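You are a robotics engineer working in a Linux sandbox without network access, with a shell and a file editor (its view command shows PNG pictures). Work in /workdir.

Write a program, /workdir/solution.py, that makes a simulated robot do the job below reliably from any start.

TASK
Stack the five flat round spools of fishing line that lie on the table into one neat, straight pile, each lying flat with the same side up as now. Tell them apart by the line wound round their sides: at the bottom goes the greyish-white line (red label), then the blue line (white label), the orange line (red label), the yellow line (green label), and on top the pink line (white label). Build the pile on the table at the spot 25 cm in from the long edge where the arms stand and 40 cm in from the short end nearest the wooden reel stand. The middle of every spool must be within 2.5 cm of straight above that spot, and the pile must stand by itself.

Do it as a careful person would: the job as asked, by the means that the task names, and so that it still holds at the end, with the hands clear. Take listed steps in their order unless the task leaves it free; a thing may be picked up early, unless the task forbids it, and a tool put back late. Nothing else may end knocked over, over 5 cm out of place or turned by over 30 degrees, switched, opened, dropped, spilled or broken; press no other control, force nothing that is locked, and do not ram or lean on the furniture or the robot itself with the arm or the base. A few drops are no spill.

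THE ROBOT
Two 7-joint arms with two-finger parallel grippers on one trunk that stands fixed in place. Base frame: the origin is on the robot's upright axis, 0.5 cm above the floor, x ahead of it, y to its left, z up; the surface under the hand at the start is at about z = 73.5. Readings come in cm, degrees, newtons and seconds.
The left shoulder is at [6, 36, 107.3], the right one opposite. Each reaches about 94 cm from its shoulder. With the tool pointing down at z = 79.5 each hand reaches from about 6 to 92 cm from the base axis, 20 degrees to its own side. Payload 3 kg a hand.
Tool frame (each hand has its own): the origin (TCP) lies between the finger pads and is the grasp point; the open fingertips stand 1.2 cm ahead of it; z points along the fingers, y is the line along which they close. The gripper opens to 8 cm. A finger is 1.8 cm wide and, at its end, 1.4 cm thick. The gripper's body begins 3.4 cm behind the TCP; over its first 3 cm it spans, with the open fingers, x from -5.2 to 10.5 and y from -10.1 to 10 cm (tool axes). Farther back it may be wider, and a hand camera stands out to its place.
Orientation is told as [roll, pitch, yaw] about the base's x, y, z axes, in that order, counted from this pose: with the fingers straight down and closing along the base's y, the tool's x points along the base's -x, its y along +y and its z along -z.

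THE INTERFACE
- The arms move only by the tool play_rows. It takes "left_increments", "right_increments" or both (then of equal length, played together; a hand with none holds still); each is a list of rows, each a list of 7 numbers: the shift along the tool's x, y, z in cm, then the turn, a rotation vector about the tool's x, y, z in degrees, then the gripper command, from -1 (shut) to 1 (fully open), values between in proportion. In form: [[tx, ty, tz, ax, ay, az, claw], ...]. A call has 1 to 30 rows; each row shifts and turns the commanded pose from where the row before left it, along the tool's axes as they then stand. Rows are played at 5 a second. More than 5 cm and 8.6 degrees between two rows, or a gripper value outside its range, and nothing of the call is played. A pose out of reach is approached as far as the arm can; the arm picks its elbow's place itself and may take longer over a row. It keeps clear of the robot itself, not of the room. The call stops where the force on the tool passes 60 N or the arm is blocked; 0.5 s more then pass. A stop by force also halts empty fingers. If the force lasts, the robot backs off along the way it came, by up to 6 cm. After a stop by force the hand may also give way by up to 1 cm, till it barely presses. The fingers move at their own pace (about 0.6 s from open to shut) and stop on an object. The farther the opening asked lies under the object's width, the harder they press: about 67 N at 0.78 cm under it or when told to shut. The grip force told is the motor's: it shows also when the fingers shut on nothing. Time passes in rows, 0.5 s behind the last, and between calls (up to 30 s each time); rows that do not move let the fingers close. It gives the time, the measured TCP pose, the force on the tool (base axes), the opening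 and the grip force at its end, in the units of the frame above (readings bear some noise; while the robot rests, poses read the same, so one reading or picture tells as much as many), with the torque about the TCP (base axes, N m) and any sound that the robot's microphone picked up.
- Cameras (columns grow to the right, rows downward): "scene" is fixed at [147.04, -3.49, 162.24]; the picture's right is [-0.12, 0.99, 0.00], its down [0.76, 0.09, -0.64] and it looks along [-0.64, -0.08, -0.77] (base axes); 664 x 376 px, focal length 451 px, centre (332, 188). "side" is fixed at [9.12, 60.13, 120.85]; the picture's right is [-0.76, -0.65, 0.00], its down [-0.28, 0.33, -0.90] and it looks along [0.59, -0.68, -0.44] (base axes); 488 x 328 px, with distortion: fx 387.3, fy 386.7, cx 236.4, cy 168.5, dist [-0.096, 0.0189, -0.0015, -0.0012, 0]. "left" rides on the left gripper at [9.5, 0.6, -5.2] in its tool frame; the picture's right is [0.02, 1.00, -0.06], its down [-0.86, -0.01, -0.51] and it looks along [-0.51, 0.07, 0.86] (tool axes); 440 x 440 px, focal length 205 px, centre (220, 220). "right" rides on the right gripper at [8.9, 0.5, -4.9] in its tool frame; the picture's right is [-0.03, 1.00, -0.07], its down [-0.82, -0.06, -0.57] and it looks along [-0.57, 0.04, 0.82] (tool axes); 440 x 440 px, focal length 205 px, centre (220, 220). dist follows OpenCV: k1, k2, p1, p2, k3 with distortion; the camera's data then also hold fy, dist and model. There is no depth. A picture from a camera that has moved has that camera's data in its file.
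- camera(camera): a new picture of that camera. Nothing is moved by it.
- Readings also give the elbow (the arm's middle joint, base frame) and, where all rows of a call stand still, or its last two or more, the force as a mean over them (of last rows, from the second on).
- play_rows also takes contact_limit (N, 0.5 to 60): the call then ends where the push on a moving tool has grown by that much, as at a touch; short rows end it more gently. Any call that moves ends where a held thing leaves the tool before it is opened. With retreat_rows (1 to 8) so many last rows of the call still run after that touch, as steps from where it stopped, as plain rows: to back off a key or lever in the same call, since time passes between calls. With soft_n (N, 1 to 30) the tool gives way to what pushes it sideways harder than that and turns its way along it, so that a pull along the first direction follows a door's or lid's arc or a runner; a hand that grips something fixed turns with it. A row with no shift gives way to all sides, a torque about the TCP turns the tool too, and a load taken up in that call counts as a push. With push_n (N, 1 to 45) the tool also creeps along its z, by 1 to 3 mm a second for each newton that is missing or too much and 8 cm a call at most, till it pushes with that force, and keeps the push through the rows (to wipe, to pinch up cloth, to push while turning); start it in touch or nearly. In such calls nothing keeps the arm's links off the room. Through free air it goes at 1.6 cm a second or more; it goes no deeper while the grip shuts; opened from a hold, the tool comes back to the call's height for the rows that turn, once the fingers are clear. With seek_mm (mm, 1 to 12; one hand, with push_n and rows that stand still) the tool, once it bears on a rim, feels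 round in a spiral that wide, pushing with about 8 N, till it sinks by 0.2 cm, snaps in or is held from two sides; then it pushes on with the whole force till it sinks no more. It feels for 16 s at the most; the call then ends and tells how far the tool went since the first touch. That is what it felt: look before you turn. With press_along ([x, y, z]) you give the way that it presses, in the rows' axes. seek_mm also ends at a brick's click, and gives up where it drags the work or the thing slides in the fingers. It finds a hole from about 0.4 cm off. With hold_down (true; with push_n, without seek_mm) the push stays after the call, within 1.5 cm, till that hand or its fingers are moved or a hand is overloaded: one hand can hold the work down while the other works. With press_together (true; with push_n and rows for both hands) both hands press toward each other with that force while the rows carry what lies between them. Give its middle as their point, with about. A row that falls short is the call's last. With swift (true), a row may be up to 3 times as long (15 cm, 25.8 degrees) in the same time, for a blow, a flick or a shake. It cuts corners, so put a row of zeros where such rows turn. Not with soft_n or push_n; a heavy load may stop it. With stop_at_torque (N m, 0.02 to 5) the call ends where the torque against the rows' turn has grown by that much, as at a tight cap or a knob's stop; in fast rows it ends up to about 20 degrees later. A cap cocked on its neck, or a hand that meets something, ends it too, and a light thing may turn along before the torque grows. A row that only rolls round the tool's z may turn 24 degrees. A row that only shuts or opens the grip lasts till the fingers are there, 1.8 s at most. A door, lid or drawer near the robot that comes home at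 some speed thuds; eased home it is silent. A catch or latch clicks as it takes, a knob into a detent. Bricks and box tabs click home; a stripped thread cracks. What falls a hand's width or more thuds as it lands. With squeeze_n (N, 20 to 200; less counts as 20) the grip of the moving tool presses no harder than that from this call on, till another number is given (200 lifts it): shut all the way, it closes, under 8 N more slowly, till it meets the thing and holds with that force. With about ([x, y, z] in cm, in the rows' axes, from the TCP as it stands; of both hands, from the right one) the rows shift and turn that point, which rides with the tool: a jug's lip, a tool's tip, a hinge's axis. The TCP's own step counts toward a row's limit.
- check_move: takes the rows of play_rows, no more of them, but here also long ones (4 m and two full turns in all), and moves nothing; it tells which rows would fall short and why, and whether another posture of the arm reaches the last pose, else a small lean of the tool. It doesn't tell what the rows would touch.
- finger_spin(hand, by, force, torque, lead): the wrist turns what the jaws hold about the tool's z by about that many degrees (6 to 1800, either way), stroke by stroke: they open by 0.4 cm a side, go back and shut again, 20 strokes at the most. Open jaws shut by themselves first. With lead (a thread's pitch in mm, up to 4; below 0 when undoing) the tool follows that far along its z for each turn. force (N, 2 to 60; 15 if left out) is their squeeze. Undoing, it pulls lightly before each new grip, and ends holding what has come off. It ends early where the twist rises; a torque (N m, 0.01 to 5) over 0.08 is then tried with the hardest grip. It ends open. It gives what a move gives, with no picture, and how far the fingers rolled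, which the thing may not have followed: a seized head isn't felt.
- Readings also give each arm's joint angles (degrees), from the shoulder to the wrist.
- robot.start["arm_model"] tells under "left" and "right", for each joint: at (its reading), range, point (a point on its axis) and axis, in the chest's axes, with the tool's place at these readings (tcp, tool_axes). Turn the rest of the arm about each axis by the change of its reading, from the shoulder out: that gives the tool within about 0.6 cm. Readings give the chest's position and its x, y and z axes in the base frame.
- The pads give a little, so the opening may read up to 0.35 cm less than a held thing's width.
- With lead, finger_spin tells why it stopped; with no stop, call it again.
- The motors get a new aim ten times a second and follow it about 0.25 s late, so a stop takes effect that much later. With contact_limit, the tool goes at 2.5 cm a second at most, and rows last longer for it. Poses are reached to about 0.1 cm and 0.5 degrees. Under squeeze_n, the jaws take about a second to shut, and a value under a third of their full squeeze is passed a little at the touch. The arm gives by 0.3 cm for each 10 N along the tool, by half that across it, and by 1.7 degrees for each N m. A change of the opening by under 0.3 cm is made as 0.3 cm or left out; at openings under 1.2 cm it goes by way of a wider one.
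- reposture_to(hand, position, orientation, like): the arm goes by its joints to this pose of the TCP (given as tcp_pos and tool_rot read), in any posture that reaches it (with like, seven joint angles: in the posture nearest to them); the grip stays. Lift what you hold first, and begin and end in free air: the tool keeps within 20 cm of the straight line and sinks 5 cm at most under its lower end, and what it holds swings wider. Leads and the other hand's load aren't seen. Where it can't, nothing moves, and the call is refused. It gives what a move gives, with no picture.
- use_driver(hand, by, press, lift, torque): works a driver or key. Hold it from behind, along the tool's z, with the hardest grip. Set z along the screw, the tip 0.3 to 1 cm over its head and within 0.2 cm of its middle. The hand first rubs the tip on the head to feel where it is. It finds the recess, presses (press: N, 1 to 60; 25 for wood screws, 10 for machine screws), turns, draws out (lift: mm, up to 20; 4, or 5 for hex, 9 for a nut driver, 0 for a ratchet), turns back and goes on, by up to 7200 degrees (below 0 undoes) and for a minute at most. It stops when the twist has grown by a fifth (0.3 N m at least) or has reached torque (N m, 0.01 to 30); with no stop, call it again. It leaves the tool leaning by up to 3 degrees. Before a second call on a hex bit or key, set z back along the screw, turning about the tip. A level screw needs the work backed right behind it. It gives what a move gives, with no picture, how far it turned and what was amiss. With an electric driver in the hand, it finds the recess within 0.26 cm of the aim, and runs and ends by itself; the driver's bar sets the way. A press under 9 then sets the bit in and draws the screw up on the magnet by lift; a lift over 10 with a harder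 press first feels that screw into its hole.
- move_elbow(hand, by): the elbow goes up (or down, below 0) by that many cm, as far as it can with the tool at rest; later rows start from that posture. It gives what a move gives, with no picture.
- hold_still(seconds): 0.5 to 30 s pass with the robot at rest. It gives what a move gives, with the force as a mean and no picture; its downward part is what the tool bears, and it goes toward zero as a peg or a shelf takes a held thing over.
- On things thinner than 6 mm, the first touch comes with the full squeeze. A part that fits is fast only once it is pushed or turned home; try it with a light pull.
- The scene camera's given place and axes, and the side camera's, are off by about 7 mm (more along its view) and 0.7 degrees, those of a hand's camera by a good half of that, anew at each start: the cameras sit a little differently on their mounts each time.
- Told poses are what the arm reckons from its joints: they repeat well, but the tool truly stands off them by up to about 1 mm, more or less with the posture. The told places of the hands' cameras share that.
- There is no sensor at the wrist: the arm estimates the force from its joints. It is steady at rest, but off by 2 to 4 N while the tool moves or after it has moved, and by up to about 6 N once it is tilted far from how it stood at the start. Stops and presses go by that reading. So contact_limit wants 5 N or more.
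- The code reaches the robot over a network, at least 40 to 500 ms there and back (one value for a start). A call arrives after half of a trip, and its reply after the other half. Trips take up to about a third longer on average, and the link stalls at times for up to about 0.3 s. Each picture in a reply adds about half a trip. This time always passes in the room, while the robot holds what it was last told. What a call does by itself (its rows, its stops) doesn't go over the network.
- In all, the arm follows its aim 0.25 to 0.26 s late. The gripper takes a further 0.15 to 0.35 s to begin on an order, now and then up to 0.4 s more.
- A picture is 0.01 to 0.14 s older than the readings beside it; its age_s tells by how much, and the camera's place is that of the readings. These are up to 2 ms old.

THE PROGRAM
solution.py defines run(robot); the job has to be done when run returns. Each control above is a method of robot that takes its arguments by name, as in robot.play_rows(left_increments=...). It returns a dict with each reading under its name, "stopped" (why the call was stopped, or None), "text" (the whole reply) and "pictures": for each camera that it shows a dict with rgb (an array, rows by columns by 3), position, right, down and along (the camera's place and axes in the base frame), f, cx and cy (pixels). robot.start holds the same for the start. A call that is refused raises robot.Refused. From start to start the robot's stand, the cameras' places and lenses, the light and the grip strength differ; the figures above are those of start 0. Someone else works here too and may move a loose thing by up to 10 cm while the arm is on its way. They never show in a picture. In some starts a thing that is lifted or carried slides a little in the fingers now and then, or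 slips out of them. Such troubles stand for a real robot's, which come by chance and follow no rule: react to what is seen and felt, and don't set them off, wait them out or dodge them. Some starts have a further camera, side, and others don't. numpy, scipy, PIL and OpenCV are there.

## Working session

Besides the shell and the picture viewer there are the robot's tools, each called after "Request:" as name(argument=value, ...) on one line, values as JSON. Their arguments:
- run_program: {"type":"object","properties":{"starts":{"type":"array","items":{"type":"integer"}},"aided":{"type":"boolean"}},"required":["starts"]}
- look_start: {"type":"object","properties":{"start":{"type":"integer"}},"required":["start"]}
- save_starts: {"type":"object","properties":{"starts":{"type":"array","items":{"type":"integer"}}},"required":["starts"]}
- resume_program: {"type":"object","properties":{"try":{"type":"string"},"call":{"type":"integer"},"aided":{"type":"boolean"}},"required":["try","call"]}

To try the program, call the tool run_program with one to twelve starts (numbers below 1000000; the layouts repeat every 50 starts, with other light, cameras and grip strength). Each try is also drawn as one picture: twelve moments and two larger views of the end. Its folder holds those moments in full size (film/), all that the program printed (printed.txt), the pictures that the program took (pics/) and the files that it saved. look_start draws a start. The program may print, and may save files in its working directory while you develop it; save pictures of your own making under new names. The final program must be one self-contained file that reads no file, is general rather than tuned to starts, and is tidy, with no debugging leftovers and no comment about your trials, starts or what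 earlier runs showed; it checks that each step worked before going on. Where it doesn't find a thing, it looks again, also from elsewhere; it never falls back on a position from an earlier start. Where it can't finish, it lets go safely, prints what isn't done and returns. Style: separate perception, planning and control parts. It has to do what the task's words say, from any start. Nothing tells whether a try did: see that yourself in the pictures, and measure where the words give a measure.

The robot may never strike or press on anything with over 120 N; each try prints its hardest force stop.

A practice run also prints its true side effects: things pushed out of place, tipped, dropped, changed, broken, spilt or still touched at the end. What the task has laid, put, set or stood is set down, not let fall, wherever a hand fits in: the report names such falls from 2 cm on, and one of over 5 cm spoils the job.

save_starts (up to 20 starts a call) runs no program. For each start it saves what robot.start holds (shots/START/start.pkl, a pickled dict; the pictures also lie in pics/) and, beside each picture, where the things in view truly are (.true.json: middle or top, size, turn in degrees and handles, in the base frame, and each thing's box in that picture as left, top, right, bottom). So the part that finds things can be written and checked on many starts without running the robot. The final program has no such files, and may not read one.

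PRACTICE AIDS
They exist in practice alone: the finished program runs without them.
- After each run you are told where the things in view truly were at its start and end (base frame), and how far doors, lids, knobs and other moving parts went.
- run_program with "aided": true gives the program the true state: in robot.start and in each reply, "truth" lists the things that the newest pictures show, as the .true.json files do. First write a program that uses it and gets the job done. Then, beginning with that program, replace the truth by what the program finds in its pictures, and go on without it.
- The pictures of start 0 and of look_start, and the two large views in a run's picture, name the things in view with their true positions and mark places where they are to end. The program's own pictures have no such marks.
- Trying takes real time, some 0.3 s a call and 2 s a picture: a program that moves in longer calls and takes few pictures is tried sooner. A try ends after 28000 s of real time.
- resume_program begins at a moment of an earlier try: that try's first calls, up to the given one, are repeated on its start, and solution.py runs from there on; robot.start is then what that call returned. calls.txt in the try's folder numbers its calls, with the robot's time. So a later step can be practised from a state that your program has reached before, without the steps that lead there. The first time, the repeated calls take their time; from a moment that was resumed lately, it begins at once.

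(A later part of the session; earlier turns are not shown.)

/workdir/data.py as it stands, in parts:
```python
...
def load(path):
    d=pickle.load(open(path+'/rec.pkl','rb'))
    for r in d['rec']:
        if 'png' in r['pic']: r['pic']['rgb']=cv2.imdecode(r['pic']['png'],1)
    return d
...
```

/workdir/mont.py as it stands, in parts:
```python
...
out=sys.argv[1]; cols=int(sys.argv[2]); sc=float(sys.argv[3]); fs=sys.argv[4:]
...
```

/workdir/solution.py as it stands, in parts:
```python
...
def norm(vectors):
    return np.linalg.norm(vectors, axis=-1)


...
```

Request:
run_program(starts=[156,157,161,164,158,171,179,184,193,197,194,195])

```text
start 156: the program ran to its end; ended at 428 s after 220 calls; force stops 0; side effects: none; picture: runs/036_start156/film.png
truly, at the start (base frame, cm): mono line spool middle [55.5, 12.1, 75.2], turned -74.0 degrees; right table end top [74.9, -7.7, 74.0], turned -93.0 degrees; mono line spool middle [56.4, 23.0, 75.2], turned -111.0 degrees; mono line spool middle [68.4, 13.9, 75.2], turned -105.0 degrees; braid line spool middle [49.6, -23.2, 75.2], turned -83.0 degrees; mono line spool middle [62.7, -23.2, 75.2], turned -86.0 degrees; tackle box latch middle [72.5, -30.4, 77.1], turned to -0.0 degrees (shut 0.0, open 80.0); lid middle [86.1, 4.3, 95.0], turned -1.0 degrees; small sinker middle [75.6, -22.5, 75.0], turned 7.0 degrees; tackle box lid middle [81.4, -30.2, 78.2], turned to -0.0 degrees (shut 0.0, open 115.0); fishing float middle [76.6, -40.0, 75.9], turned -90.0 degrees; small sinker middle [79.1, -22.5, 75.0], turned 1.0 degrees; tackle box middle [81.4, -30.4, 75.9], turned -90.0 degrees; fishing float middle [81.3, -37.7, 75.9], turned -90.0 degrees; take-up spool middle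 [70.2, 49.8, 82.4], turned -23.0 degrees; water bottle middle [86.1, 4.3, 84.6], turned -1.0 degrees
truly, at the end (base frame, cm): mono line spool middle [59.8, -4.7, 75.2], turned -97.0 degrees; right table end top [74.9, -7.7, 74.0], turned -93.0 degrees; mono line spool middle [59.8, -4.5, 77.6], turned -112.0 degrees; mono line spool middle [59.8, -4.7, 80.0], turned -128.0 degrees; braid line spool middle [59.5, -4.7, 82.4], turned -102.0 degrees; mono line spool middle [59.7, -4.7, 84.8], turned -97.0 degrees; lid middle [86.1, 4.3, 95.0], turned -1.0 degrees; tackle box latch middle [72.5, -30.4, 77.1], turned to -0.0 degrees (shut 0.0, open 80.0); small sinker middle [75.6, -22.5, 75.0], turned 7.0 degrees
truly, parts that move: tackle box latch turns from 0 (shut) to 80 (open) degrees: -0 at the start, -0 to -0 on the way, -0 at the end; tackle box lid turns from 0 (shut) to 115 (open) degrees: -0 at the start, -0 to -0 on the way, -0 at the end; black reel bail turns from 0 (shut) to 150 (open) degrees: 0 at the start, 0 to 0 on the way, 0 at the end; line guide slides from -50 (shut) to 36 (open) mm: 0 at the start, 0 to 0 on the way, 0 at the end; reset button slides from 0 (shut) to 3 (open) mm: -0 at the start, -0 to -0 on the way, -0 at the end; counter wheel turns from 0 (shut) to 360 (open) degrees: -0 at the start, -0 to -0 on the way, -0 at the end; motor shaft turns from 0 (shut) to 360 (open) degrees: -0 at the start, -0 to -0 on the way, -0 at the end; spool axle turns from 0 (shut) to 360 (open) degrees: 0 at the start, 0 to 0 on the way, 0 at the end
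Looking again: the blue spool was not between the hands
All five spools are stacked on the spot.

start 157: the program ran to its end; ended at 381 s after 190 calls; force stops 0; side effects: none; picture: runs/036_start157/film.png
truly, at the start (base frame, cm): mono line spool middle [58.7, 14.1, 75.7], turned -93.0 degrees; right table end top [81.1, -0.8, 74.5], turned -85.0 degrees; mono line spool middle [58.0, 29.5, 75.7], turned -70.0 degrees; mono line spool middle [72.0, 20.3, 75.7], turned -95.0 degrees; braid line spool middle [58.4, -20.3, 75.7], turned -83.0 degrees; mono line spool middle [73.9, -17.3, 75.7], turned -98.0 degrees; take-up spool middle [68.6, 55.5, 82.9], turned -15.0 degrees; lid middle [89.6, 34.4, 89.5], turned -54.0 degrees; penetrating oil can middle [89.6, 34.4, 82.4], turned -54.0 degrees; tackle box latch middle [82.8, -20.2, 77.4], turned to -0.0 degrees (shut 0.0, open 80.0); big sinker middle [80.0, 3.8, 75.3], turned -80.0 degrees; line guide middle [77.1, 59.7, 84.6], slid to 0.0 (shut -5.0, open 3.6); small sinker middle [85.1, -12.4, 75.5], turned 12.0 degrees; big sinker middle [81.5, -0.1, 75.3], turned -85.0 degrees; shoe lock screw middle [86.3, 52.2, 78.2], turned to 0.0 degrees (shut 0.0, open 180.0); fishing float middle [87.6, -29.0, 76.4], turned -85.0 degrees
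truly, at the end (base frame, cm): mono line spool middle [65.7, -0.1, 75.7], turned -133.0 degrees; right table end top [81.1, -0.8, 74.5], turned -85.0 degrees; mono line spool middle [65.7, 0.0, 78.1], turned -95.0 degrees; mono line spool middle [65.7, 0.2, 80.5], turned -75.0 degrees; braid line spool middle [65.6, 0.0, 82.9], turned -86.0 degrees; mono line spool middle [65.7, -0.2, 85.3], turned -114.0 degrees; lid middle [89.6, 34.4, 89.5], turned -54.0 degrees; tackle box latch middle [82.8, -20.2, 77.4], turned to -0.0 degrees (shut 0.0, open 80.0)
truly, parts that move: tackle box latch turns from 0 (shut) to 80 (open) degrees: -0 at the start, -0 to -0 on the way, -0 at the end; line guide slides from -50 (shut) to 36 (open) mm: 0 at the start, 0 to 0 on the way, 0 at the end; shoe lock screw turns from 0 (shut) to 180 (open) degrees: 0 at the start, 0 to 0 on the way, 0 at the end; tackle box lid turns from 0 (shut) to 115 (open) degrees: -0 at the start, -0 to -0 on the way, -0 at the end; spool axle turns from 0 (shut) to 360 (open) degrees: 0 at the start, 0 to 0 on the way, 0 at the end; counter wheel turns from 0 (shut) to 360 (open) degrees: -0 at the start, -0 to -0 on the way, -0 at the end; motor shaft turns from 0 (shut) to 360 (open) degrees: -0 at the start, -0 to -0 on the way, -0 at the end; reset button slides from 0 (shut) to 3 (open) mm: -0 at the start, -0 to -0 on the way, -0 at the end
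All five spools are stacked on the spot.

start 161: the program ran to its end; ended at 437 s after 206 calls; force stops 0; side effects: none; picture: runs/036_start161/film.png
truly, at the start (base frame, cm): mono line spool middle [62.5, 9.2, 74.4], turned -85.0 degrees; right table end top [80.1, -10.4, 73.2], turned -95.0 degrees; mono line spool middle [62.5, 21.3, 74.4], turned -105.0 degrees; mono line spool middle [74.3, 11.5, 74.4], turned -77.0 degrees; braid line spool middle [55.6, -24.5, 74.4], turned -110.0 degrees; mono line spool middle [69.7, -25.7, 74.4], turned -84.0 degrees; lid middle [71.4, 35.9, 94.2], turned -22.0 degrees; water bottle middle [71.4, 35.9, 83.8], turned -22.0 degrees; tackle box latch middle [77.9, -29.8, 76.2], turned to -0.0 degrees (shut 0.0, open 80.0); small sinker middle [81.6, -22.3, 74.2], turned 3.0 degrees; big sinker middle [80.5, -9.9, 74.0], turned -97.0 degrees; take-up spool middle [78.1, 47.2, 81.6], turned -25.0 degrees; big sinker middle [79.8, -5.9, 74.0], turned -92.0 degrees; small sinker middle [85.2, -22.6, 74.2], turned -4.0 degrees; tackle box lid middle [86.7, -30.5, 77.4], turned to -0.0 degrees (shut 0.0, open 115.0); fishing float middle [81.1, -39.7, 75.1], turned -95.0 degrees
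truly, at the end (base frame, cm): mono line spool middle [65.2, -6.7, 74.4], turned -98.0 degrees; right table end top [80.1, -10.4, 73.2], turned -95.0 degrees; mono line spool middle [65.0, -6.7, 76.8], turned -128.0 degrees; mono line spool middle [65.1, -6.8, 79.2], turned -100.0 degrees; braid line spool middle [65.1, -7.0, 81.6], turned -108.0 degrees; mono line spool middle [65.0, -6.9, 84.0], turned -102.0 degrees; lid middle [71.4, 35.9, 94.2], turned -22.0 degrees; water bottle middle [71.4, 35.9, 83.8], turned -22.0 degrees; tackle box latch middle [77.9, -29.8, 76.2], turned to -0.0 degrees (shut 0.0, open 80.0)
truly, parts that move: tackle box latch turns from 0 (shut) to 80 (open) degrees: -0 at the start, -0 to -0 on the way, -0 at the end; tackle box lid turns from 0 (shut) to 115 (open) degrees: -0 at the start, -0 to -0 on the way, -0 at the end; line guide slides from -50 (shut) to 36 (open) mm: 0 at the start, 0 to 0 on the way, 0 at the end; spool axle turns from 0 (shut) to 360 (open) degrees: 0 at the start, 0 to 0 on the way, 0 at the end; motor shaft turns from 0 (shut) to 360 (open) degrees: -0 at the start, -0 to -0 on the way, -0 at the end; speed dial turns from 0 (shut) to 240 (open) degrees: 0 at the start, 0 to 0 on the way, 0 at the end; shoe lock screw turns from 0 (shut) to 180 (open) degrees: 0 at the start, 0 to 0 on the way, 0 at the end; counter wheel turns from 0 (shut) to 360 (open) degrees: -0 at the start, -0 to -0 on the way, -0 at the end
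All five spools are stacked on the spot.

start 164: the program ran to its end; ended at 531 s after 228 calls; force stops 0; side effects: none; picture: runs/036_start164/film.png
truly, at the start (base frame, cm): mono line spool middle [57.0, 17.3, 75.1], turned -95.0 degrees; right table end top [76.0, -0.6, 73.9], turned -89.0 degrees; mono line spool middle [54.6, 30.0, 75.1], turned -93.0 degrees; mono line spool middle [66.6, 22.3, 75.1], turned -97.0 degrees; braid line spool middle [51.7, -18.1, 75.1], turned -94.0 degrees; mono line spool middle [66.5, -17.8, 75.1], turned -79.0 degrees; lid middle [49.1, 46.9, 89.3], turned 52.0 degrees; penetrating oil can middle [49.1, 46.9, 82.0], turned 52.0 degrees; lid middle [83.4, 11.2, 94.9], turned -32.0 degrees; tackle box latch middle [75.8, -23.2, 77.0], turned to -0.0 degrees (shut 0.0, open 80.0); water bottle middle [83.4, 11.2, 84.5], turned -32.0 degrees; take-up spool middle [67.3, 56.4, 82.3], turned -19.0 degrees; small sinker middle [78.6, -15.0, 74.9], turned 9.0 degrees; tackle box lid middle [84.9, -22.5, 78.2], turned to -0.0 degrees (shut 0.0, open 115.0); big sinker middle [75.2, 3.9, 74.7], turned -85.0 degrees; fishing float middle [80.6, -32.8, 75.8], turned -87.0 degrees
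truly, at the end (base frame, cm): mono line spool middle [60.9, 1.0, 75.1], turned -104.0 degrees; right table end top [76.0, -0.6, 73.9], turned -89.0 degrees; mono line spool middle [61.0, 1.1, 77.5], turned -83.0 degrees; mono line spool middle [60.9, 1.2, 79.9], turned -65.0 degrees; braid line spool middle [60.7, 1.3, 82.3], turned -113.0 degrees; mono line spool middle [61.1, 1.1, 84.7], turned -87.0 degrees; lid middle [83.4, 11.2, 94.9], turned -32.0 degrees; lid middle [49.1, 46.9, 89.3], turned 52.0 degrees; penetrating oil can middle [49.1, 46.9, 82.0], turned 52.0 degrees; tackle box latch middle [75.8, -23.2, 77.0], turned to -0.0 degrees (shut 0.0, open 80.0); water bottle middle [83.4, 11.2, 84.5], turned -32.0 degrees
truly, parts that move: tackle box latch turns from 0 (shut) to 80 (open) degrees: -0 at the start, -0 to -0 on the way, -0 at the end; tackle box lid turns from 0 (shut) to 115 (open) degrees: -0 at the start, -0 to -0 on the way, -0 at the end; line guide slides from -50 (shut) to 36 (open) mm: 0 at the start, 0 to 0 on the way, 0 at the end; spool axle turns from 0 (shut) to 360 (open) degrees: 0 at the start, 0 to 0 on the way, 0 at the end; counter wheel turns from 0 (shut) to 360 (open) degrees: -0 at the start, -0 to -0 on the way, -0 at the end; motor shaft turns from 0 (shut) to 360 (open) degrees: -0 at the start, -0 to -0 on the way, -0 at the end; reset button slides from 0 (shut) to 3 (open) mm: -0 at the start, -0 to -0 on the way, -0 at the end; shoe lock screw turns from 0 (shut) to 180 (open) degrees: 0 at the start, 0 to 0 on the way, 0 at the end
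Looking again: the fingers did not meet the surface
All five spools are stacked on the spot.

start 158: the program ran to its end; ended at 403 s after 187 calls; force stops 0; side effects: none; picture: runs/036_start158/film.png
truly, at the start (base frame, cm): mono line spool middle [57.3, 18.7, 75.2], turned -91.0 degrees; right table end top [79.8, 3.4, 74.0], turned -83.0 degrees; mono line spool middle [56.7, 32.8, 75.2], turned -86.0 degrees; mono line spool middle [68.1, 23.8, 75.2], turned -83.0 degrees; braid line spool middle [58.7, -15.7, 75.2], turned -103.0 degrees; mono line spool middle [72.6, -13.7, 75.2], turned -80.0 degrees; lid middle [67.5, 44.2, 88.9], turned -78.0 degrees; penetrating oil can middle [67.5, 44.2, 81.9], turned -78.0 degrees; take-up spool middle [65.9, 59.4, 82.4], turned -13.0 degrees; tackle box latch middle [81.8, -16.0, 77.0], turned to -0.0 degrees (shut 0.0, open 80.0); small sinker middle [84.0, -7.8, 75.0], turned 13.0 degrees; tackle box lid middle [90.4, -14.8, 78.2], turned to -0.0 degrees (shut 0.0, open 115.0); small sinker middle [87.5, -7.4, 75.0], turned 7.0 degrees; big sinker middle [80.1, 4.1, 74.9], turned -86.0 degrees; fishing float middle [86.9, -24.9, 75.9], turned -83.0 degrees; line guide middle [74.3, 63.7, 84.2], slid to 0.0 (shut -5.0, open 3.6)
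truly, at the end (base frame, cm): mono line spool middle [64.6, 3.7, 75.2], turned -110.0 degrees; right table end top [79.8, 3.4, 74.0], turned -83.0 degrees; mono line spool middle [64.5, 3.8, 77.6], turned -92.0 degrees; mono line spool middle [64.4, 3.8, 80.0], turned -58.0 degrees; braid line spool middle [64.5, 3.6, 82.4], turned -108.0 degrees; mono line spool middle [64.5, 3.5, 84.8], turned -91.0 degrees; lid middle [67.5, 44.2, 88.9], turned -78.0 degrees; penetrating oil can middle [67.5, 44.2, 81.9], turned -78.0 degrees; tackle box latch middle [81.8, -16.0, 77.0], turned to -0.0 degrees (shut 0.0, open 80.0)
truly, parts that move: tackle box latch turns from 0 (shut) to 80 (open) degrees: -0 at the start, -0 to -0 on the way, -0 at the end; tackle box lid turns from 0 (shut) to 115 (open) degrees: -0 at the start, -0 to -0 on the way, -0 at the end; line guide slides from -50 (shut) to 36 (open) mm: 0 at the start, 0 to 0 on the way, 0 at the end; counter wheel turns from 0 (shut) to 360 (open) degrees: -0 at the start, -0 to -0 on the way, -0 at the end; spool axle turns from 0 (shut) to 360 (open) degrees: 0 at the start, 0 to 0 on the way, 0 at the end; motor shaft turns from 0 (shut) to 360 (open) degrees: -0 at the start, -0 to -0 on the way, -0 at the end; reset button slides from 0 (shut) to 3 (open) mm: -0 at the start, -0 to -0 on the way, -0 at the end; black reel bail turns from 0 (shut) to 150 (open) degrees: 0 at the start, 0 to 0 on the way, 0 at the end
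All five spools are stacked on the spot.

start 171: the program ran to its end; ended at 473 s after 223 calls; force stops 0; side effects: none; picture: runs/036_start171/film.png
truly, at the start (base frame, cm): mono line spool middle [57.6, 9.2, 76.0], turned -98.0 degrees; right table end top [76.6, -11.1, 74.8], turned -93.0 degrees; mono line spool middle [59.9, 20.7, 76.0], turned -104.0 degrees; mono line spool middle [68.5, 11.4, 76.0], turned -94.0 degrees; braid line spool middle [52.6, -25.8, 76.0], turned -89.0 degrees; mono line spool middle [66.3, -26.2, 76.0], turned -75.0 degrees; lid middle [79.8, 23.2, 95.8], turned -98.0 degrees; water bottle middle [79.8, 23.2, 85.5], turned -98.0 degrees; tackle box latch middle [73.8, -29.7, 77.9], turned to -0.0 degrees (shut 0.0, open 80.0); big sinker middle [76.2, -6.5, 75.7], turned -89.0 degrees; big sinker middle [77.0, -10.5, 75.7], turned -95.0 degrees; small sinker middle [79.0, -23.1, 75.9], turned -11.0 degrees; take-up spool middle [72.8, 46.4, 83.2], turned -24.0 degrees; fishing float middle [75.0, -40.0, 76.7], turned -106.0 degrees; small sinker middle [82.4, -24.1, 75.9], turned -16.0 degrees; tackle box lid middle [82.3, -32.0, 79.0], turned to -0.0 degrees (shut 0.0, open 115.0)
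truly, at the end (base frame, cm): mono line spool middle [61.6, -8.1, 76.0], turned -120.0 degrees; right table end top [76.6, -11.1, 74.8], turned -93.0 degrees; mono line spool middle [61.6, -8.0, 78.4], turned -112.0 degrees; mono line spool middle [61.6, -8.0, 80.8], turned -115.0 degrees; braid line spool middle [61.5, -8.1, 83.2], turned -100.0 degrees; mono line spool middle [61.6, -8.0, 85.6], turned -65.0 degrees; lid middle [79.8, 23.2, 95.8], turned -98.0 degrees; tackle box latch middle [73.8, -29.7, 77.9], turned to -0.0 degrees (shut 0.0, open 80.0); water bottle middle [79.8, 23.2, 85.5], turned -98.0 degrees
truly, parts that move: tackle box latch turns from 0 (shut) to 80 (open) degrees: -0 at the start, -0 to -0 on the way, -0 at the end; tackle box lid turns from 0 (shut) to 115 (open) degrees: -0 at the start, -0 to -0 on the way, -0 at the end; line guide slides from -50 (shut) to 36 (open) mm: 0 at the start, 0 to 0 on the way, 0 at the end; spool axle turns from 0 (shut) to 360 (open) degrees: 0 at the start, 0 to 0 on the way, 0 at the end; counter wheel turns from 0 (shut) to 360 (open) degrees: -0 at the start, -0 to -0 on the way, -0 at the end; motor shaft turns from 0 (shut) to 360 (open) degrees: -0 at the start, -0 to -0 on the way, -0 at the end; drag knob turns from 0 (shut) to 240 (open) degrees: 120 at the start, 120 to 120 on the way, 120 at the end; shoe lock screw turns from 0 (shut) to 180 (open) degrees: 0 at the start, 0 to 0 on the way, 0 at the end
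Looking again: the arms cannot carry the pink spool that way
All five spools are stacked on the spot.

start 179: the program ran to its end; ended at 472 s after 212 calls; force stops 0; side effects: none; picture: runs/036_start179/film.png
truly, at the start (base frame, cm): mono line spool middle [61.4, 15.6, 75.5], turned -74.0 degrees; right table end top [83.0, -1.3, 74.3], turned -88.0 degrees; mono line spool middle [61.8, 30.0, 75.5], turned -71.0 degrees; mono line spool middle [72.7, 19.9, 75.5], turned -83.0 degrees; braid line spool middle [60.2, -17.0, 75.5], turned -69.0 degrees; mono line spool middle [73.0, -18.0, 75.5], turned -87.0 degrees; tackle box latch middle [82.2, -20.5, 77.5], turned to -0.0 degrees (shut 0.0, open 80.0); take-up spool middle [73.4, 55.6, 82.7], turned -18.0 degrees; lid middle [90.0, 16.0, 95.3], turned -109.0 degrees; small sinker middle [85.4, -12.4, 75.4], turned 6.0 degrees; big sinker middle [83.3, -0.7, 75.2], turned -91.0 degrees; fishing float middle [86.4, -30.4, 76.3], turned -90.0 degrees; big sinker middle [82.0, 3.1, 75.2], turned -85.0 degrees; small sinker middle [89.1, -12.4, 75.4], turned 0.0 degrees; tackle box lid middle [91.3, -20.3, 78.7], turned to -0.0 degrees (shut 0.0, open 115.0); water bottle middle [90.0, 16.0, 85.0], turned -109.0 degrees
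truly, at the end (base frame, cm): mono line spool middle [67.5, 0.2, 75.5], turned -106.0 degrees; right table end top [83.0, -1.3, 74.3], turned -88.0 degrees; mono line spool middle [67.5, 0.2, 77.9], turned -86.0 degrees; mono line spool middle [67.5, 0.4, 80.3], turned -60.0 degrees; braid line spool middle [67.5, 0.3, 82.7], turned -69.0 degrees; mono line spool middle [67.4, 0.2, 85.1], turned -97.0 degrees; lid middle [90.0, 16.0, 95.3], turned -109.0 degrees; tackle box latch middle [82.2, -20.5, 77.5], turned to -0.0 degrees (shut 0.0, open 80.0); water bottle middle [90.0, 16.0, 85.0], turned -109.0 degrees
truly, parts that move: tackle box latch turns from 0 (shut) to 80 (open) degrees: -0 at the start, -0 to -0 on the way, -0 at the end; tackle box lid turns from 0 (shut) to 115 (open) degrees: -0 at the start, -0 to -0 on the way, -0 at the end; line guide slides from -50 (shut) to 36 (open) mm: 0 at the start, 0 to 0 on the way, 0 at the end; spool axle turns from 0 (shut) to 360 (open) degrees: 0 at the start, 0 to 0 on the way, 0 at the end; counter wheel turns from 0 (shut) to 360 (open) degrees: -0 at the start, -0 to -0 on the way, -0 at the end; motor shaft turns from 0 (shut) to 360 (open) degrees: -0 at the start, -0 to -0 on the way, -0 at the end; shoe lock screw turns from 0 (shut) to 180 (open) degrees: 0 at the start, 0 to 0 on the way, 0 at the end; counter shoe slides from 0 (shut) to 40 (open) mm: 0 at the start, 0 to 0 on the way, 0 at the end
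Looking again: the greyish-white spool is not under the fingers
All five spools are stacked on the spot.

start 184: the program ran to its end; ended at 460 s after 211 calls; force stops 0; side effects: none; picture: runs/036_start184/film.png
truly, at the start (base frame, cm): mono line spool middle [63.1, 14.3, 75.6], turned -92.0 degrees; right table end top [83.7, -3.0, 74.4], turned -90.0 degrees; mono line spool middle [63.2, 29.0, 75.6], turned -108.0 degrees; mono line spool middle [75.0, 18.3, 75.6], turned -88.0 degrees; braid line spool middle [59.6, -20.4, 75.6], turned -78.0 degrees; mono line spool middle [73.1, -19.4, 75.6], turned -72.0 degrees; lid middle [63.0, 51.1, 95.4], turned -110.0 degrees; water bottle middle [63.0, 51.1, 85.0], turned -110.0 degrees; lid middle [80.7, 40.0, 89.5], turned 141.0 degrees; tackle box latch middle [80.2, -21.1, 77.4], turned to -0.0 degrees (shut 0.0, open 80.0); penetrating oil can middle [80.7, 40.0, 82.4], turned 141.0 degrees; fishing float middle [82.9, -31.0, 76.2], turned -98.0 degrees; small sinker middle [84.3, -13.9, 75.4], turned -1.0 degrees; tackle box lid middle [88.9, -22.1, 78.5], turned to -0.0 degrees (shut 0.0, open 115.0); fishing float middle [87.7, -29.4, 76.2], turned -98.0 degrees; take-up spool middle [76.6, 54.3, 82.8], turned -20.0 degrees
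truly, at the end (base frame, cm): mono line spool middle [68.3, -1.0, 75.6], turned -89.0 degrees; right table end top [83.7, -3.0, 74.4], turned -90.0 degrees; mono line spool middle [68.4, -1.1, 78.0], turned -140.0 degrees; mono line spool middle [68.3, -0.9, 80.4], turned -86.0 degrees; braid line spool middle [68.4, -1.0, 82.8], turned -98.0 degrees; mono line spool middle [68.3, -1.0, 85.2], turned -107.0 degrees; lid middle [63.0, 51.1, 95.4], turned -110.0 degrees; lid middle [80.7, 40.0, 89.5], turned 141.0 degrees; tackle box latch middle [80.2, -21.1, 77.4], turned to -0.0 degrees (shut 0.0, open 80.0); penetrating oil can middle [80.7, 40.0, 82.4], turned 141.0 degrees
truly, parts that move: tackle box latch turns from 0 (shut) to 80 (open) degrees: -0 at the start, -0 to -0 on the way, -0 at the end; tackle box lid turns from 0 (shut) to 115 (open) degrees: -0 at the start, -0 to -0 on the way, -0 at the end; line guide slides from -50 (shut) to 36 (open) mm: 0 at the start, 0 to 0 on the way, 0 at the end; spool axle turns from 0 (shut) to 360 (open) degrees: 0 at the start, 0 to 0 on the way, 0 at the end; motor shaft turns from 0 (shut) to 360 (open) degrees: -0 at the start, -0 to -0 on the way, -0 at the end; shoe lock screw turns from 0 (shut) to 180 (open) degrees: 0 at the start, 0 to 0 on the way, 0 at the end; counter wheel turns from 0 (shut) to 360 (open) degrees: -0 at the start, -0 to -0 on the way, -0 at the end; counter shoe slides from 0 (shut) to 40 (open) mm: 0 at the start, 0 to 0 on the way, 0 at the end
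Looking again: the greyish-white spool is not under the fingers
All five spools are stacked on the spot.

start 193: the program ran to its end; ended at 676 s after 316 calls; force stops 1, the hardest at 60 N; side effects: none; picture: runs/036_start193/film.png
truly, at the start (base frame, cm): mono line spool middle [58.1, 4.9, 75.1], turned -84.0 degrees; right table end top [75.2, -16.4, 73.9], turned -97.0 degrees; mono line spool middle [59.1, 15.5, 75.1], turned -85.0 degrees; mono line spool middle [69.9, 5.6, 75.1], turned -113.0 degrees; braid line spool middle [48.4, -29.7, 75.1], turned -81.0 degrees; mono line spool middle [64.2, -30.4, 75.1], turned -82.0 degrees; lid middle [47.7, 32.4, 94.9], turned -165.0 degrees; water bottle middle [47.7, 32.4, 84.5], turned -165.0 degrees; tackle box latch middle [72.1, -35.7, 77.0], turned to -0.0 degrees (shut 0.0, open 80.0); take-up spool middle [74.7, 41.3, 82.3], turned -27.0 degrees; small sinker middle [76.2, -28.0, 75.0], turned 1.0 degrees; fishing float middle [75.2, -46.1, 75.7], turned -97.0 degrees; tackle box lid middle [81.3, -36.6, 78.2], turned to -0.0 degrees (shut 0.0, open 115.0); lid middle [88.6, 6.9, 89.5], turned -56.0 degrees; small sinker middle [79.9, -28.3, 75.0], turned -4.0 degrees; fishing float middle [80.2, -44.3, 75.7], turned -97.0 degrees
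truly, at the end (base frame, cm): mono line spool middle [60.6, -12.4, 75.1], turned -92.0 degrees; right table end top [75.2, -16.4, 73.9], turned -97.0 degrees; mono line spool middle [60.5, -12.4, 77.5], turned -93.0 degrees; mono line spool middle [60.5, -12.2, 79.9], turned -84.0 degrees; braid line spool middle [60.6, -12.3, 82.3], turned -52.0 degrees; mono line spool middle [60.6, -12.2, 84.7], turned -55.0 degrees; lid middle [47.7, 32.4, 94.9], turned -165.0 degrees; tackle box latch middle [72.1, -35.7, 77.0], turned to -0.0 degrees (shut 0.0, open 80.0); water bottle middle [47.7, 32.4, 84.5], turned -165.0 degrees; lid middle [88.6, 6.9, 89.5], turned -56.0 degrees; small sinker middle [76.2, -28.0, 75.0], turned 1.0 degrees
truly, parts that move: tackle box latch turns from 0 (shut) to 80 (open) degrees: -0 at the start, -0 to -0 on the way, -0 at the end; tackle box lid turns from 0 (shut) to 115 (open) degrees: -0 at the start, -0 to -0 on the way, -0 at the end; line guide slides from -50 (shut) to 36 (open) mm: 0 at the start, 0 to 0 on the way, 0 at the end; motor shaft turns from 0 (shut) to 360 (open) degrees: -0 at the start, -0 to -0 on the way, -0 at the end; counter wheel turns from 0 (shut) to 360 (open) degrees: -0 at the start, -0 to -0 on the way, -0 at the end; shoe lock screw turns from 0 (shut) to 180 (open) degrees: 0 at the start, 0 to 0 on the way, 0 at the end; counter shoe slides from 0 (shut) to 40 (open) mm: 0 at the start, 0 to 0 on the way, 0 at the end
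Looking again: the arms cannot carry the yellow spool that way
Looking again: the fingers did not meet the surface
Looking again: the arms cannot carry the pink spool that way
All five spools are stacked on the spot.

start 197: the program ran to its end; ended at 432 s after 197 calls; force stops 0; side effects: none; picture: runs/036_start197/film.png
truly, at the start (base frame, cm): mono line spool middle [62.4, 17.8, 75.1], turned -91.0 degrees; right table end top [82.1, 1.6, 73.9], turned -87.0 degrees; mono line spool middle [61.4, 31.9, 75.1], turned -99.0 degrees; mono line spool middle [71.7, 23.7, 75.1], turned -99.0 degrees; braid line spool middle [59.2, -14.7, 75.1], turned -104.0 degrees; mono line spool middle [73.3, -14.6, 75.1], turned -102.0 degrees; lid middle [76.4, 42.5, 90.3], turned 146.0 degrees; penetrating oil can middle [76.4, 42.5, 82.5], turned 146.0 degrees; take-up spool middle [72.0, 58.4, 82.3], turned -17.0 degrees; tackle box latch middle [81.1, -21.9, 76.9], turned to -0.0 degrees (shut 0.0, open 80.0); lid middle [93.1, 27.8, 94.9], turned -122.0 degrees; small sinker middle [83.1, -13.9, 74.9], turned 14.0 degrees; line guide middle [80.7, 62.1, 84.1], slid to 0.0 (shut -5.0, open 3.6); small sinker middle [86.6, -13.4, 74.9], turned 8.0 degrees; tackle box lid middle [89.7, -20.6, 78.0], turned to -0.0 degrees (shut 0.0, open 115.0); water bottle middle [93.1, 27.8, 84.5], turned -122.0 degrees
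truly, at the end (base frame, cm): mono line spool middle [66.7, 3.0, 75.1], turned -111.0 degrees; right table end top [82.1, 1.6, 73.9], turned -87.0 degrees; mono line spool middle [66.6, 3.0, 77.5], turned -122.0 degrees; mono line spool middle [66.7, 3.1, 79.9], turned -100.0 degrees; braid line spool middle [66.7, 3.0, 82.3], turned -104.0 degrees; mono line spool middle [66.7, 3.0, 84.7], turned -103.0 degrees; lid middle [76.4, 42.5, 90.3], turned 146.0 degrees; lid middle [93.1, 27.8, 94.9], turned -122.0 degrees; penetrating oil can middle [76.4, 42.5, 82.5], turned 146.0 degrees; tackle box latch middle [81.1, -21.9, 76.9], turned to -0.0 degrees (shut 0.0, open 80.0); small sinker middle [83.1, -13.9, 74.9], turned 14.0 degrees
truly, parts that move: tackle box latch turns from 0 (shut) to 80 (open) degrees: -0 at the start, -0 to -0 on the way, -0 at the end; line guide slides from -50 (shut) to 36 (open) mm: 0 at the start, 0 to 0 on the way, 0 at the end; tackle box lid turns from 0 (shut) to 115 (open) degrees: -0 at the start, -0 to -0 on the way, -0 at the end; spool axle turns from 0 (shut) to 360 (open) degrees: 0 at the start, 0 to 0 on the way, 0 at the end; counter wheel turns from 0 (shut) to 360 (open) degrees: -0 at the start, -0 to -0 on the way, -0 at the end; motor shaft turns from 0 (shut) to 360 (open) degrees: -0 at the start, -0 to -0 on the way, -0 at the end; reset button slides from 0 (shut) to 3 (open) mm: -0 at the start, -0 to -0 on the way, -0 at the end; counter shoe slides from 0 (shut) to 40 (open) mm: 0 at the start, 0 to 0 on the way, 0 at the end
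All five spools are stacked on the spot.

start 194: the program ran to its end; ended at 432 s after 201 calls; force stops 0; side effects: none; picture: runs/036_start194/film.png
truly, at the start (base frame, cm): mono line spool middle [59.5, 14.6, 74.3], turned -93.0 degrees; right table end top [78.9, -5.0, 73.1], turned -93.0 degrees; mono line spool middle [61.6, 26.2, 74.3], turned -77.0 degrees; mono line spool middle [73.5, 17.3, 74.3], turned -105.0 degrees; braid line spool middle [54.5, -18.4, 74.3], turned -95.0 degrees; mono line spool middle [67.7, -21.6, 74.3], turned -81.0 degrees; lid middle [54.7, 45.0, 87.3], turned 29.0 degrees; penetrating oil can middle [54.7, 45.0, 80.6], turned 29.0 degrees; tackle box latch middle [77.3, -24.4, 76.2], turned to -0.0 degrees (shut 0.0, open 80.0); small sinker middle [80.9, -16.6, 74.2], turned 4.0 degrees; big sinker middle [79.3, -4.5, 74.0], turned -96.0 degrees; big sinker middle [78.5, -0.5, 74.0], turned -91.0 degrees; small sinker middle [84.6, -16.8, 74.2], turned -3.0 degrees; tackle box lid middle [86.3, -24.7, 77.4], turned to -0.0 degrees (shut 0.0, open 115.0); take-up spool middle [74.8, 52.5, 81.5], turned -23.0 degrees; fishing float middle [81.0, -34.4, 75.0], turned -93.0 degrees
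truly, at the end (base frame, cm): mono line spool middle [63.8, -1.9, 74.3], turned -113.0 degrees; right table end top [78.9, -5.0, 73.1], turned -93.0 degrees; mono line spool middle [63.8, -1.9, 76.7], turned -76.0 degrees; mono line spool middle [63.8, -1.7, 79.1], turned -73.0 degrees; braid line spool middle [63.9, -1.8, 81.5], turned -86.0 degrees; mono line spool middle [63.8, -1.9, 83.9], turned -102.0 degrees; lid middle [54.7, 45.0, 87.3], turned 29.0 degrees; lid middle [93.6, 19.3, 94.1], turned -29.0 degrees; tackle box latch middle [77.3, -24.4, 76.2], turned to -0.0 degrees (shut 0.0, open 80.0); penetrating oil can middle [54.7, 45.0, 80.6], turned 29.0 degrees
truly, parts that move: tackle box latch turns from 0 (shut) to 80 (open) degrees: -0 at the start, -0 to -0 on the way, -0 at the end; tackle box lid turns from 0 (shut) to 115 (open) degrees: -0 at the start, -0 to -0 on the way, -0 at the end; line guide slides from -50 (shut) to 36 (open) mm: 0 at the start, 0 to 0 on the way, 0 at the end; motor shaft turns from 0 (shut) to 360 (open) degrees: -0 at the start, -0 to -0 on the way, -0 at the end; spool axle turns from 0 (shut) to 360 (open) degrees: 0 at the start, 0 to 0 on the way, 0 at the end; shoe lock screw turns from 0 (shut) to 180 (open) degrees: 0 at the start, 0 to 0 on the way, 0 at the end; counter wheel turns from 0 (shut) to 360 (open) degrees: -0 at the start, -0 to -0 on the way, -0 at the end
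All five spools are stacked on the spot.

start 195: the program ran to its end; ended at 432 s after 197 calls; force stops 0; side effects: none; picture: runs/036_start195/film.png
truly, at the start (base frame, cm): mono line spool middle [60.9, 18.5, 74.9], turned -73.0 degrees; right table end top [81.3, -0.5, 73.7], turned -89.0 degrees; mono line spool middle [61.4, 30.3, 74.9], turned -78.0 degrees; mono line spool middle [73.9, 20.5, 74.9], turned -79.0 degrees; braid line spool middle [56.7, -17.3, 74.9], turned -71.0 degrees; mono line spool middle [70.2, -17.1, 74.9], turned -71.0 degrees; lid middle [79.6, 39.6, 89.9], turned 54.0 degrees; penetrating oil can middle [79.6, 39.6, 82.3], turned 54.0 degrees; take-up spool middle [72.7, 56.6, 82.1], turned -19.0 degrees; lid middle [87.3, 11.4, 94.7], turned -171.0 degrees; tackle box latch middle [80.3, -23.9, 76.7], turned to -0.0 degrees (shut 0.0, open 80.0); small sinker middle [83.1, -16.2, 74.8], turned 8.0 degrees; water bottle middle [87.3, 11.4, 84.4], turned -171.0 degrees; big sinker middle [81.6, 0.1, 74.6], turned -91.0 degrees; big sinker middle [80.5, 4.0, 74.6], turned -86.0 degrees; line guide middle [81.5, 60.1, 83.9], slid to 0.0 (shut -5.0, open 3.6)
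truly, at the end (base frame, cm): mono line spool middle [65.9, 1.3, 74.9], turned -104.0 degrees; right table end top [81.3, -0.5, 73.7], turned -89.0 degrees; mono line spool middle [65.9, 1.2, 77.3], turned -86.0 degrees; mono line spool middle [65.9, 1.4, 79.7], turned -67.0 degrees; braid line spool middle [65.9, 1.3, 82.1], turned -82.0 degrees; mono line spool middle [65.9, 1.1, 84.5], turned -90.0 degrees; lid middle [87.3, 11.4, 94.7], turned -171.0 degrees; lid middle [79.6, 39.6, 89.9], turned 54.0 degrees; water bottle middle [87.3, 11.4, 84.4], turned -171.0 degrees; tackle box latch middle [80.3, -23.9, 76.7], turned to -0.0 degrees (shut 0.0, open 80.0); penetrating oil can middle [79.6, 39.6, 82.3], turned 54.0 degrees
truly, parts that move: tackle box latch turns from 0 (shut) to 80 (open) degrees: -0 at the start, -0 to -0 on the way, -0 at the end; line guide slides from -50 (shut) to 36 (open) mm: 0 at the start, 0 to 0 on the way, 0 at the end; tackle box lid turns from 0 (shut) to 115 (open) degrees: -0 at the start, -0 to -0 on the way, -0 at the end; spool axle turns from 0 (shut) to 360 (open) degrees: 0 at the start, 0 to 0 on the way, 0 at the end; motor shaft turns from 0 (shut) to 360 (open) degrees: -0 at the start, -0 to -0 on the way, -0 at the end; reset button slides from 0 (shut) to 3 (open) mm: -0 at the start, -0 to -0 on the way, -0 at the end; shoe lock screw turns from 0 (shut) to 180 (open) degrees: 0 at the start, 0 to 0 on the way, 0 at the end; counter wheel turns from 0 (shut) to 360 (open) degrees: -0 at the start, -0 to -0 on the way, -0 at the end
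All five spools are stacked on the spot.
```

```bash
cd /workdir && cmp solution.py solution_036.py; ls runs/036_start193 runs/036_start193/pics | head -20; python3 - <<'E'
import numpy as np
h=lambda a:np.array([np.cos(np.radians(a)),np.sin(np.radians(a))])
R={156:((74.9,-7.7,-93),[(59.8,-4.7),(59.8,-4.5),(59.8,-4.7),(59.5,-4.7),(59.7,-4.7)]),
157:((81.1,-.8,-85),[(65.7,-.1),(65.7,0),(65.7,.2),(65.6,0),(65.7,-.2)]),
161:((80.1,-10.4,-95),[(65.2,-6.7),(65,-6.7),(65.1,-6.8),(65.1,-7),(65,-6.9)]),
164:((76,-.6,-89),[(60.9,1),(61,1.1),(60.9,1.2),(60.7,1.3),(61.1,1.1)]),
158:((79.8,3.4,-83),[(64.6,3.7),(64.5,3.8),(64.4,3.8),(64.5,3.6),(64.5,3.5)]),
171:((76.6,-11.1,-93),[(61.6,-8.1),(61.6,-8),(61.6,-8),(61.5,-8.1),(61.6,-8)]),
179:((83,-1.3,-88),[(67.5,.2),(67.5,.2),(67.5,.4),(67.5,.3),(67.4,.2)]),
184:((83.7,-3,-90),[(68.3,-1),(68.4,-1.1),(68.3,-.9),(68.4,-1),(68.3,-1)]),
193:((75.2,-16.4,-97),[(60.6,-12.4),(60.5,-12.4),(60.5,-12.2),(60.6,-12.3),(60.6,-12.2)]),
197:((82.1,1.6,-87),[(66.7,3),(66.6,3),(66.7,3.1),(66.7,3),(66.7,3)]),
194:((78.9,-5,-93),[(63.8,-1.9),(63.8,-1.9),(63.8,-1.7),(63.9,-1.8),(63.8,-1.9)]),
195:((81.3,-.5,-89),[(65.9,1.3),(65.9,1.2),(65.9,1.4),(65.9,1.3),(65.9,1.1)])}
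for s,((x,y,a),P) in R.items():
    g=np.array([x,y])-15*h(a+90)+2*h(a+180); print(s,'worst cm off spot %.2f'%np.linalg.norm(np.array(P)-g,axis=1).max())
E
grep -n -i -E "stop|60" runs/036_start193/calls.txt | grep -v "changed by as much" | cut -c1-260 | head -20; sed -n 20,40p runs/036_start179/calls.txt | cut -c1-160
```

```text
runs/036_start193:
calls.txt
film
film.png
pics
printed.txt
solution.py

runs/036_start193/pics:
000_left.json
000_left.png
000_right.json
000_right.png
000_scene.json
000_scene.png
000_side.json
000_side.png
003_left.json
003_left.png
004_right.json
156 worst cm off spot 0.57
157 worst cm off spot 0.42
161 worst cm off spot 0.52
164 worst cm off spot 0.31
158 worst cm off spot 0.36
171 worst cm off spot 0.34
179 worst cm off spot 0.54
184 worst cm off spot 0.41
193 worst cm off spot 0.39
197 worst cm off spot 0.46
194 worst cm off spot 0.56
195 worst cm off spot 0.40
29:29 60.2 s play_rows
60:60 130.2 s play_rows
124:124 260.8 s play_rows
160:160 327.4 s camera
219:219 460.1 s play_rows
220:220 460.1 s camera
260:260 551.0 s camera
279:279 602.7 s play_rows
280:280 602.8 s camera
281:281 607.8 s play_rows
282:282 609.7 s play_rows
303:303 660.0 s play_rows
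20 30.2 s play_rows
21 35.5 s play_rows
22 35.8 s camera
23 41.1 s play_rows
24 42.9 s play_rows
25 47.4 s play_rows
26 47.7 s camera
27 50.3 s play_rows
28 53.9 s play_rows
29 54.1 s camera
30 54.5 s camera
31 58.7 s play_rows
32 64.1 s play_rows
33 64.4 s camera
34 69.7 s play_rows
35 71.5 s play_rows
36 76.3 s play_rows
37 76.5 s camera
38 79.2 s play_rows
39 81.4 s play_rows
40 92.8 s play_rows
```

View /workdir/runs/036_start193/film.png

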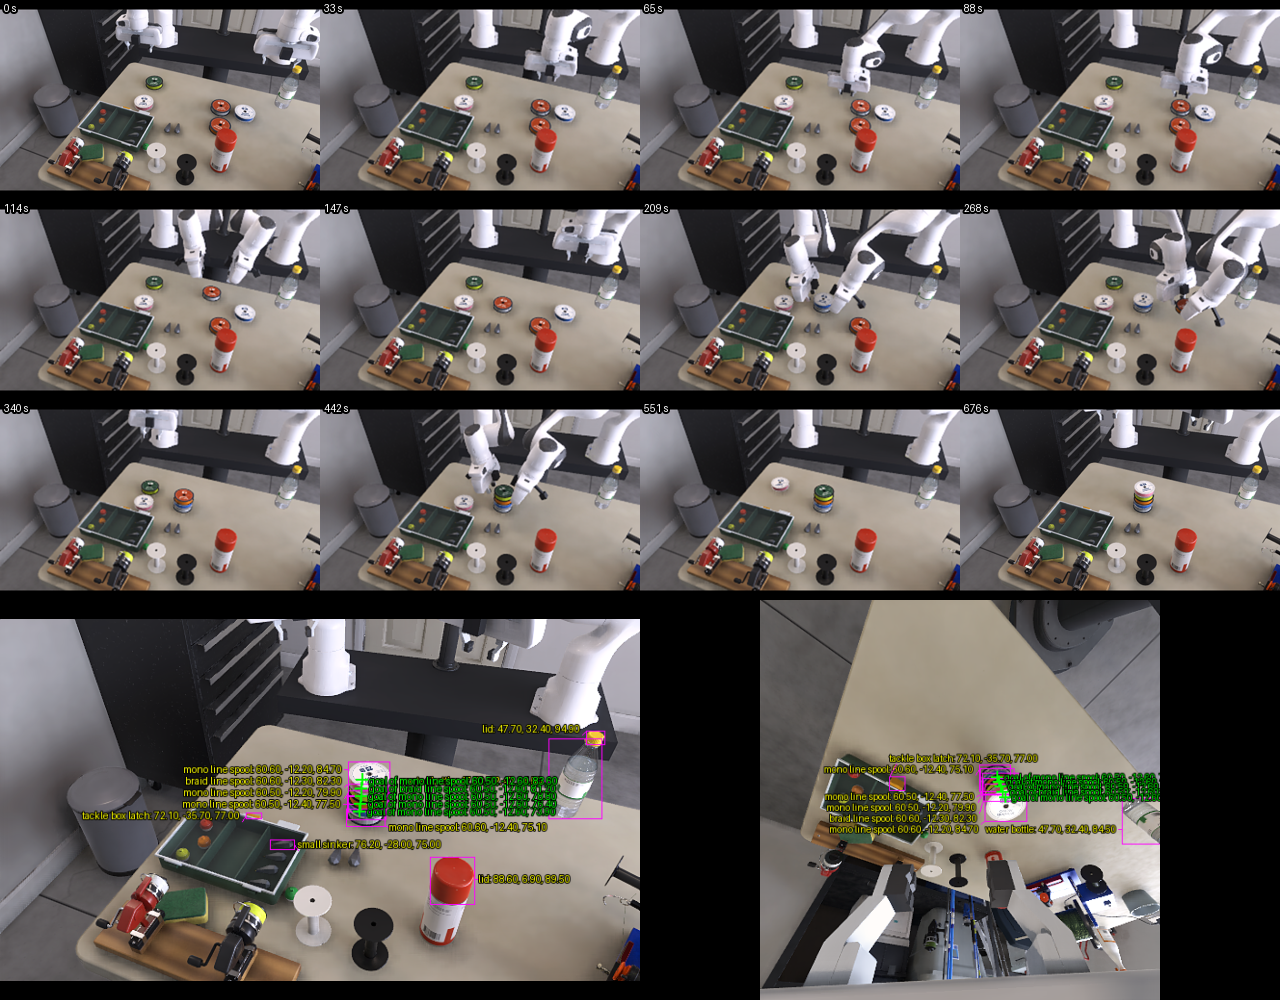

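```bash
cd /workdir && python3 - <<'E'
import json,glob
L=[l.split() for l in open('runs/036_start193/calls.txt')]
t0=0;out=[]
for n,t,_,k,*r in L:
    t=float(t); 
    if k=='camera':
        f=glob.glob(f'runs/036_start193/pics/{int(n):03d}_*.json')
        s=''
        if f:
            j=json.load(open(f[0])); p=j.get('position'); s=f[0].split('_')[-1][0]+'%.0f'%p[2]
        out.append(f'[{n}{s}]')
    else: out.append({'play_rows':'','check_move':'CHK','reposture_to':'REP'}[k]+'%.1f'%(t-t0))
    t0=t
print(' '.join(out))
E
ls runs/036_start179/pics | grep png | sed -n 15,26p | tr '\n' ' '; echo; ls runs/036_start184/pics | grep png | sed -n 15,30p | tr '\n' ' '; cat mont.py
```

```text
1.2 3.0 [3l118] [4r118] 2.9 [6] [7l118] 1.8 [9] [10l118] 2.0 [12] [13l118] 2.6 [15] [16] 2.5 [18r118] [19] 9.3 5.9 [22] 5.1 1.6 4.9 [26l98] 2.6 2.0 11.2 1.9 3.2 2.6 2.9 [34] [35] 7.0 5.1 [38] 5.0 2.0 2.4 [42] 0.8 4.7 2.6 2.2 [47] [48] 2.9 8.0 [51] [52] CHK0.2 4.1 3.2 2.4 0.8 0.8 1.0 3.4 1.3 1.8 2.0 2.6 2.6 [66] [67l89] 5.9 5.1 [70] 5.1 1.9 2.4 [74] 0.8 7.3 2.4 3.0 [79] [80] 3.1 8.0 [83] [84] CHK0.2 4.2 3.3 2.9 0.8 0.8 1.6 3.4 1.2 [94] [95r82] 1.7 2.0 1.2 [99] [100] 2.1 2.7 [103] [104] 3.2 5.1 [107r89] 5.1 1.9 2.9 [111] 0.9 3.0 2.4 2.1 [116] [117] 3.9 7.3 [120] [121] CHK0.2 4.1 3.2 2.4 0.8 0.8 0.8 2.0 4.0 1.2 [132] [133l97] 1.7 2.2 1.2 [137l82] [138] 2.1 2.8 [141] [142] REP3.4 5.2 5.2 [146] 5.0 1.9 2.6 [150] 0.8 2.3 2.4 3.8 [155] [156] 3.5 7.3 [159] [160] CHK0.2 1.8 2.5 [164] [165] 8.1 5.1 [168] 5.1 1.9 3.0 [172r118] 0.8 12.6 2.6 2.5 3.0 [178] [179] REP2.4 3.0 5.2 [183] 5.0 1.9 2.8 [187r118] 0.9 2.5 2.4 2.9 [192r89] [193] 4.0 8.0 [196l118] [197r118] CHK0.2 4.2 3.3 2.4 0.8 0.8 2.6 4.1 1.2 [207] [208] 1.4 2.0 1.2 [212l117] [213r118] 2.0 2.5 [216] [217l97] 6.6 5.1 [220] 5.1 1.9 4.8 2.6 3.8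 [226] [227l118] 12.1 5.2 [230] 5.8 1.9 2.6 [234] 0.8 8.6 2.4 3.8 [239] [240] 4.9 8.0 [243l86] [244r86] CHK0.2 1.8 3.5 [248] [249l90] 3.0 [251] [252] 2.0 [254r118] [255] 2.0 [257r95] [258] 2.5 [260] [261] 2.2 [263] [264l118] 11.2 5.1 [267] 5.1 1.9 2.0 [271] 0.8 6.7 2.4 3.2 [276] [277] 5.0 5.2 [280r118] 5.0 1.9 2.7 [284r89] 0.8 11.4 2.4 3.8 [289r118] [290] 4.7 7.4 [293] [294l118] CHK0.1 4.1 3.4 2.6 0.8 0.8 1.0 0.8 3.0 3.8 1.2 [306] [307] 1.4 2.4 1.2 [311] [312r82] 2.4 2.6 [315] [316]
021_left.png 022_right.png 027_left.png 033_left.png 037_left.png 038_right.png 042_left.png 048_left.png 060_left.png 061_right.png 065_left.png 066_right.png 
021_left.png 022_right.png 027_left.png 034_left.png 038_left.png 039_right.png 043_left.png 048_left.png 059_left.png 060_right.png 064_left.png 069_left.png 075_left.png 076_right.png 080_left.png 081_right.png import sys
from PIL import Image
out=sys.argv[1]; cols=int(sys.argv[2]); sc=float(sys.argv[3]); fs=sys.argv[4:]
ims=[Image.open(f).convert('RGB') for f in fs]
ims=[i.resize((int(i.width*sc),int(i.height*sc)),Image.LANCZOS) for i in ims]
w=max(i.width for i in ims);h=max(i.height for i in ims)
W=Image.new('RGB',(w*cols,h*((len(ims)+cols-1)//cols)))
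for k,i in enumerate(ims): W.paste(i,((k%cols)*w,(k//cols)*h))
W.save(out)
```

```bash
cd /workdir && A=runs/036_start179/pics; B=runs/036_start184/pics; python3 mont.py tmp_a.png 4 0.7 $A/027_left.png $A/033_left.png $A/042_left.png $A/048_left.png $B/027_left.png $B/034_left.png $B/043_left.png $B/048_left.png; for f in $A/033 $A/048 $B/034 $B/048; do python3 -c "
import json,sys; print('$f', json.load(open('${f}_left.json'))['position'])"; done
```

```text
runs/036_start179/pics/033 [52.41, 15.97, 82.63]
runs/036_start179/pics/048 [53.6, 9.92, 82.62]
runs/036_start184/pics/034 [54.08, 14.04, 80.13]
runs/036_start184/pics/048 [48.14, 17.33, 82.57]
```

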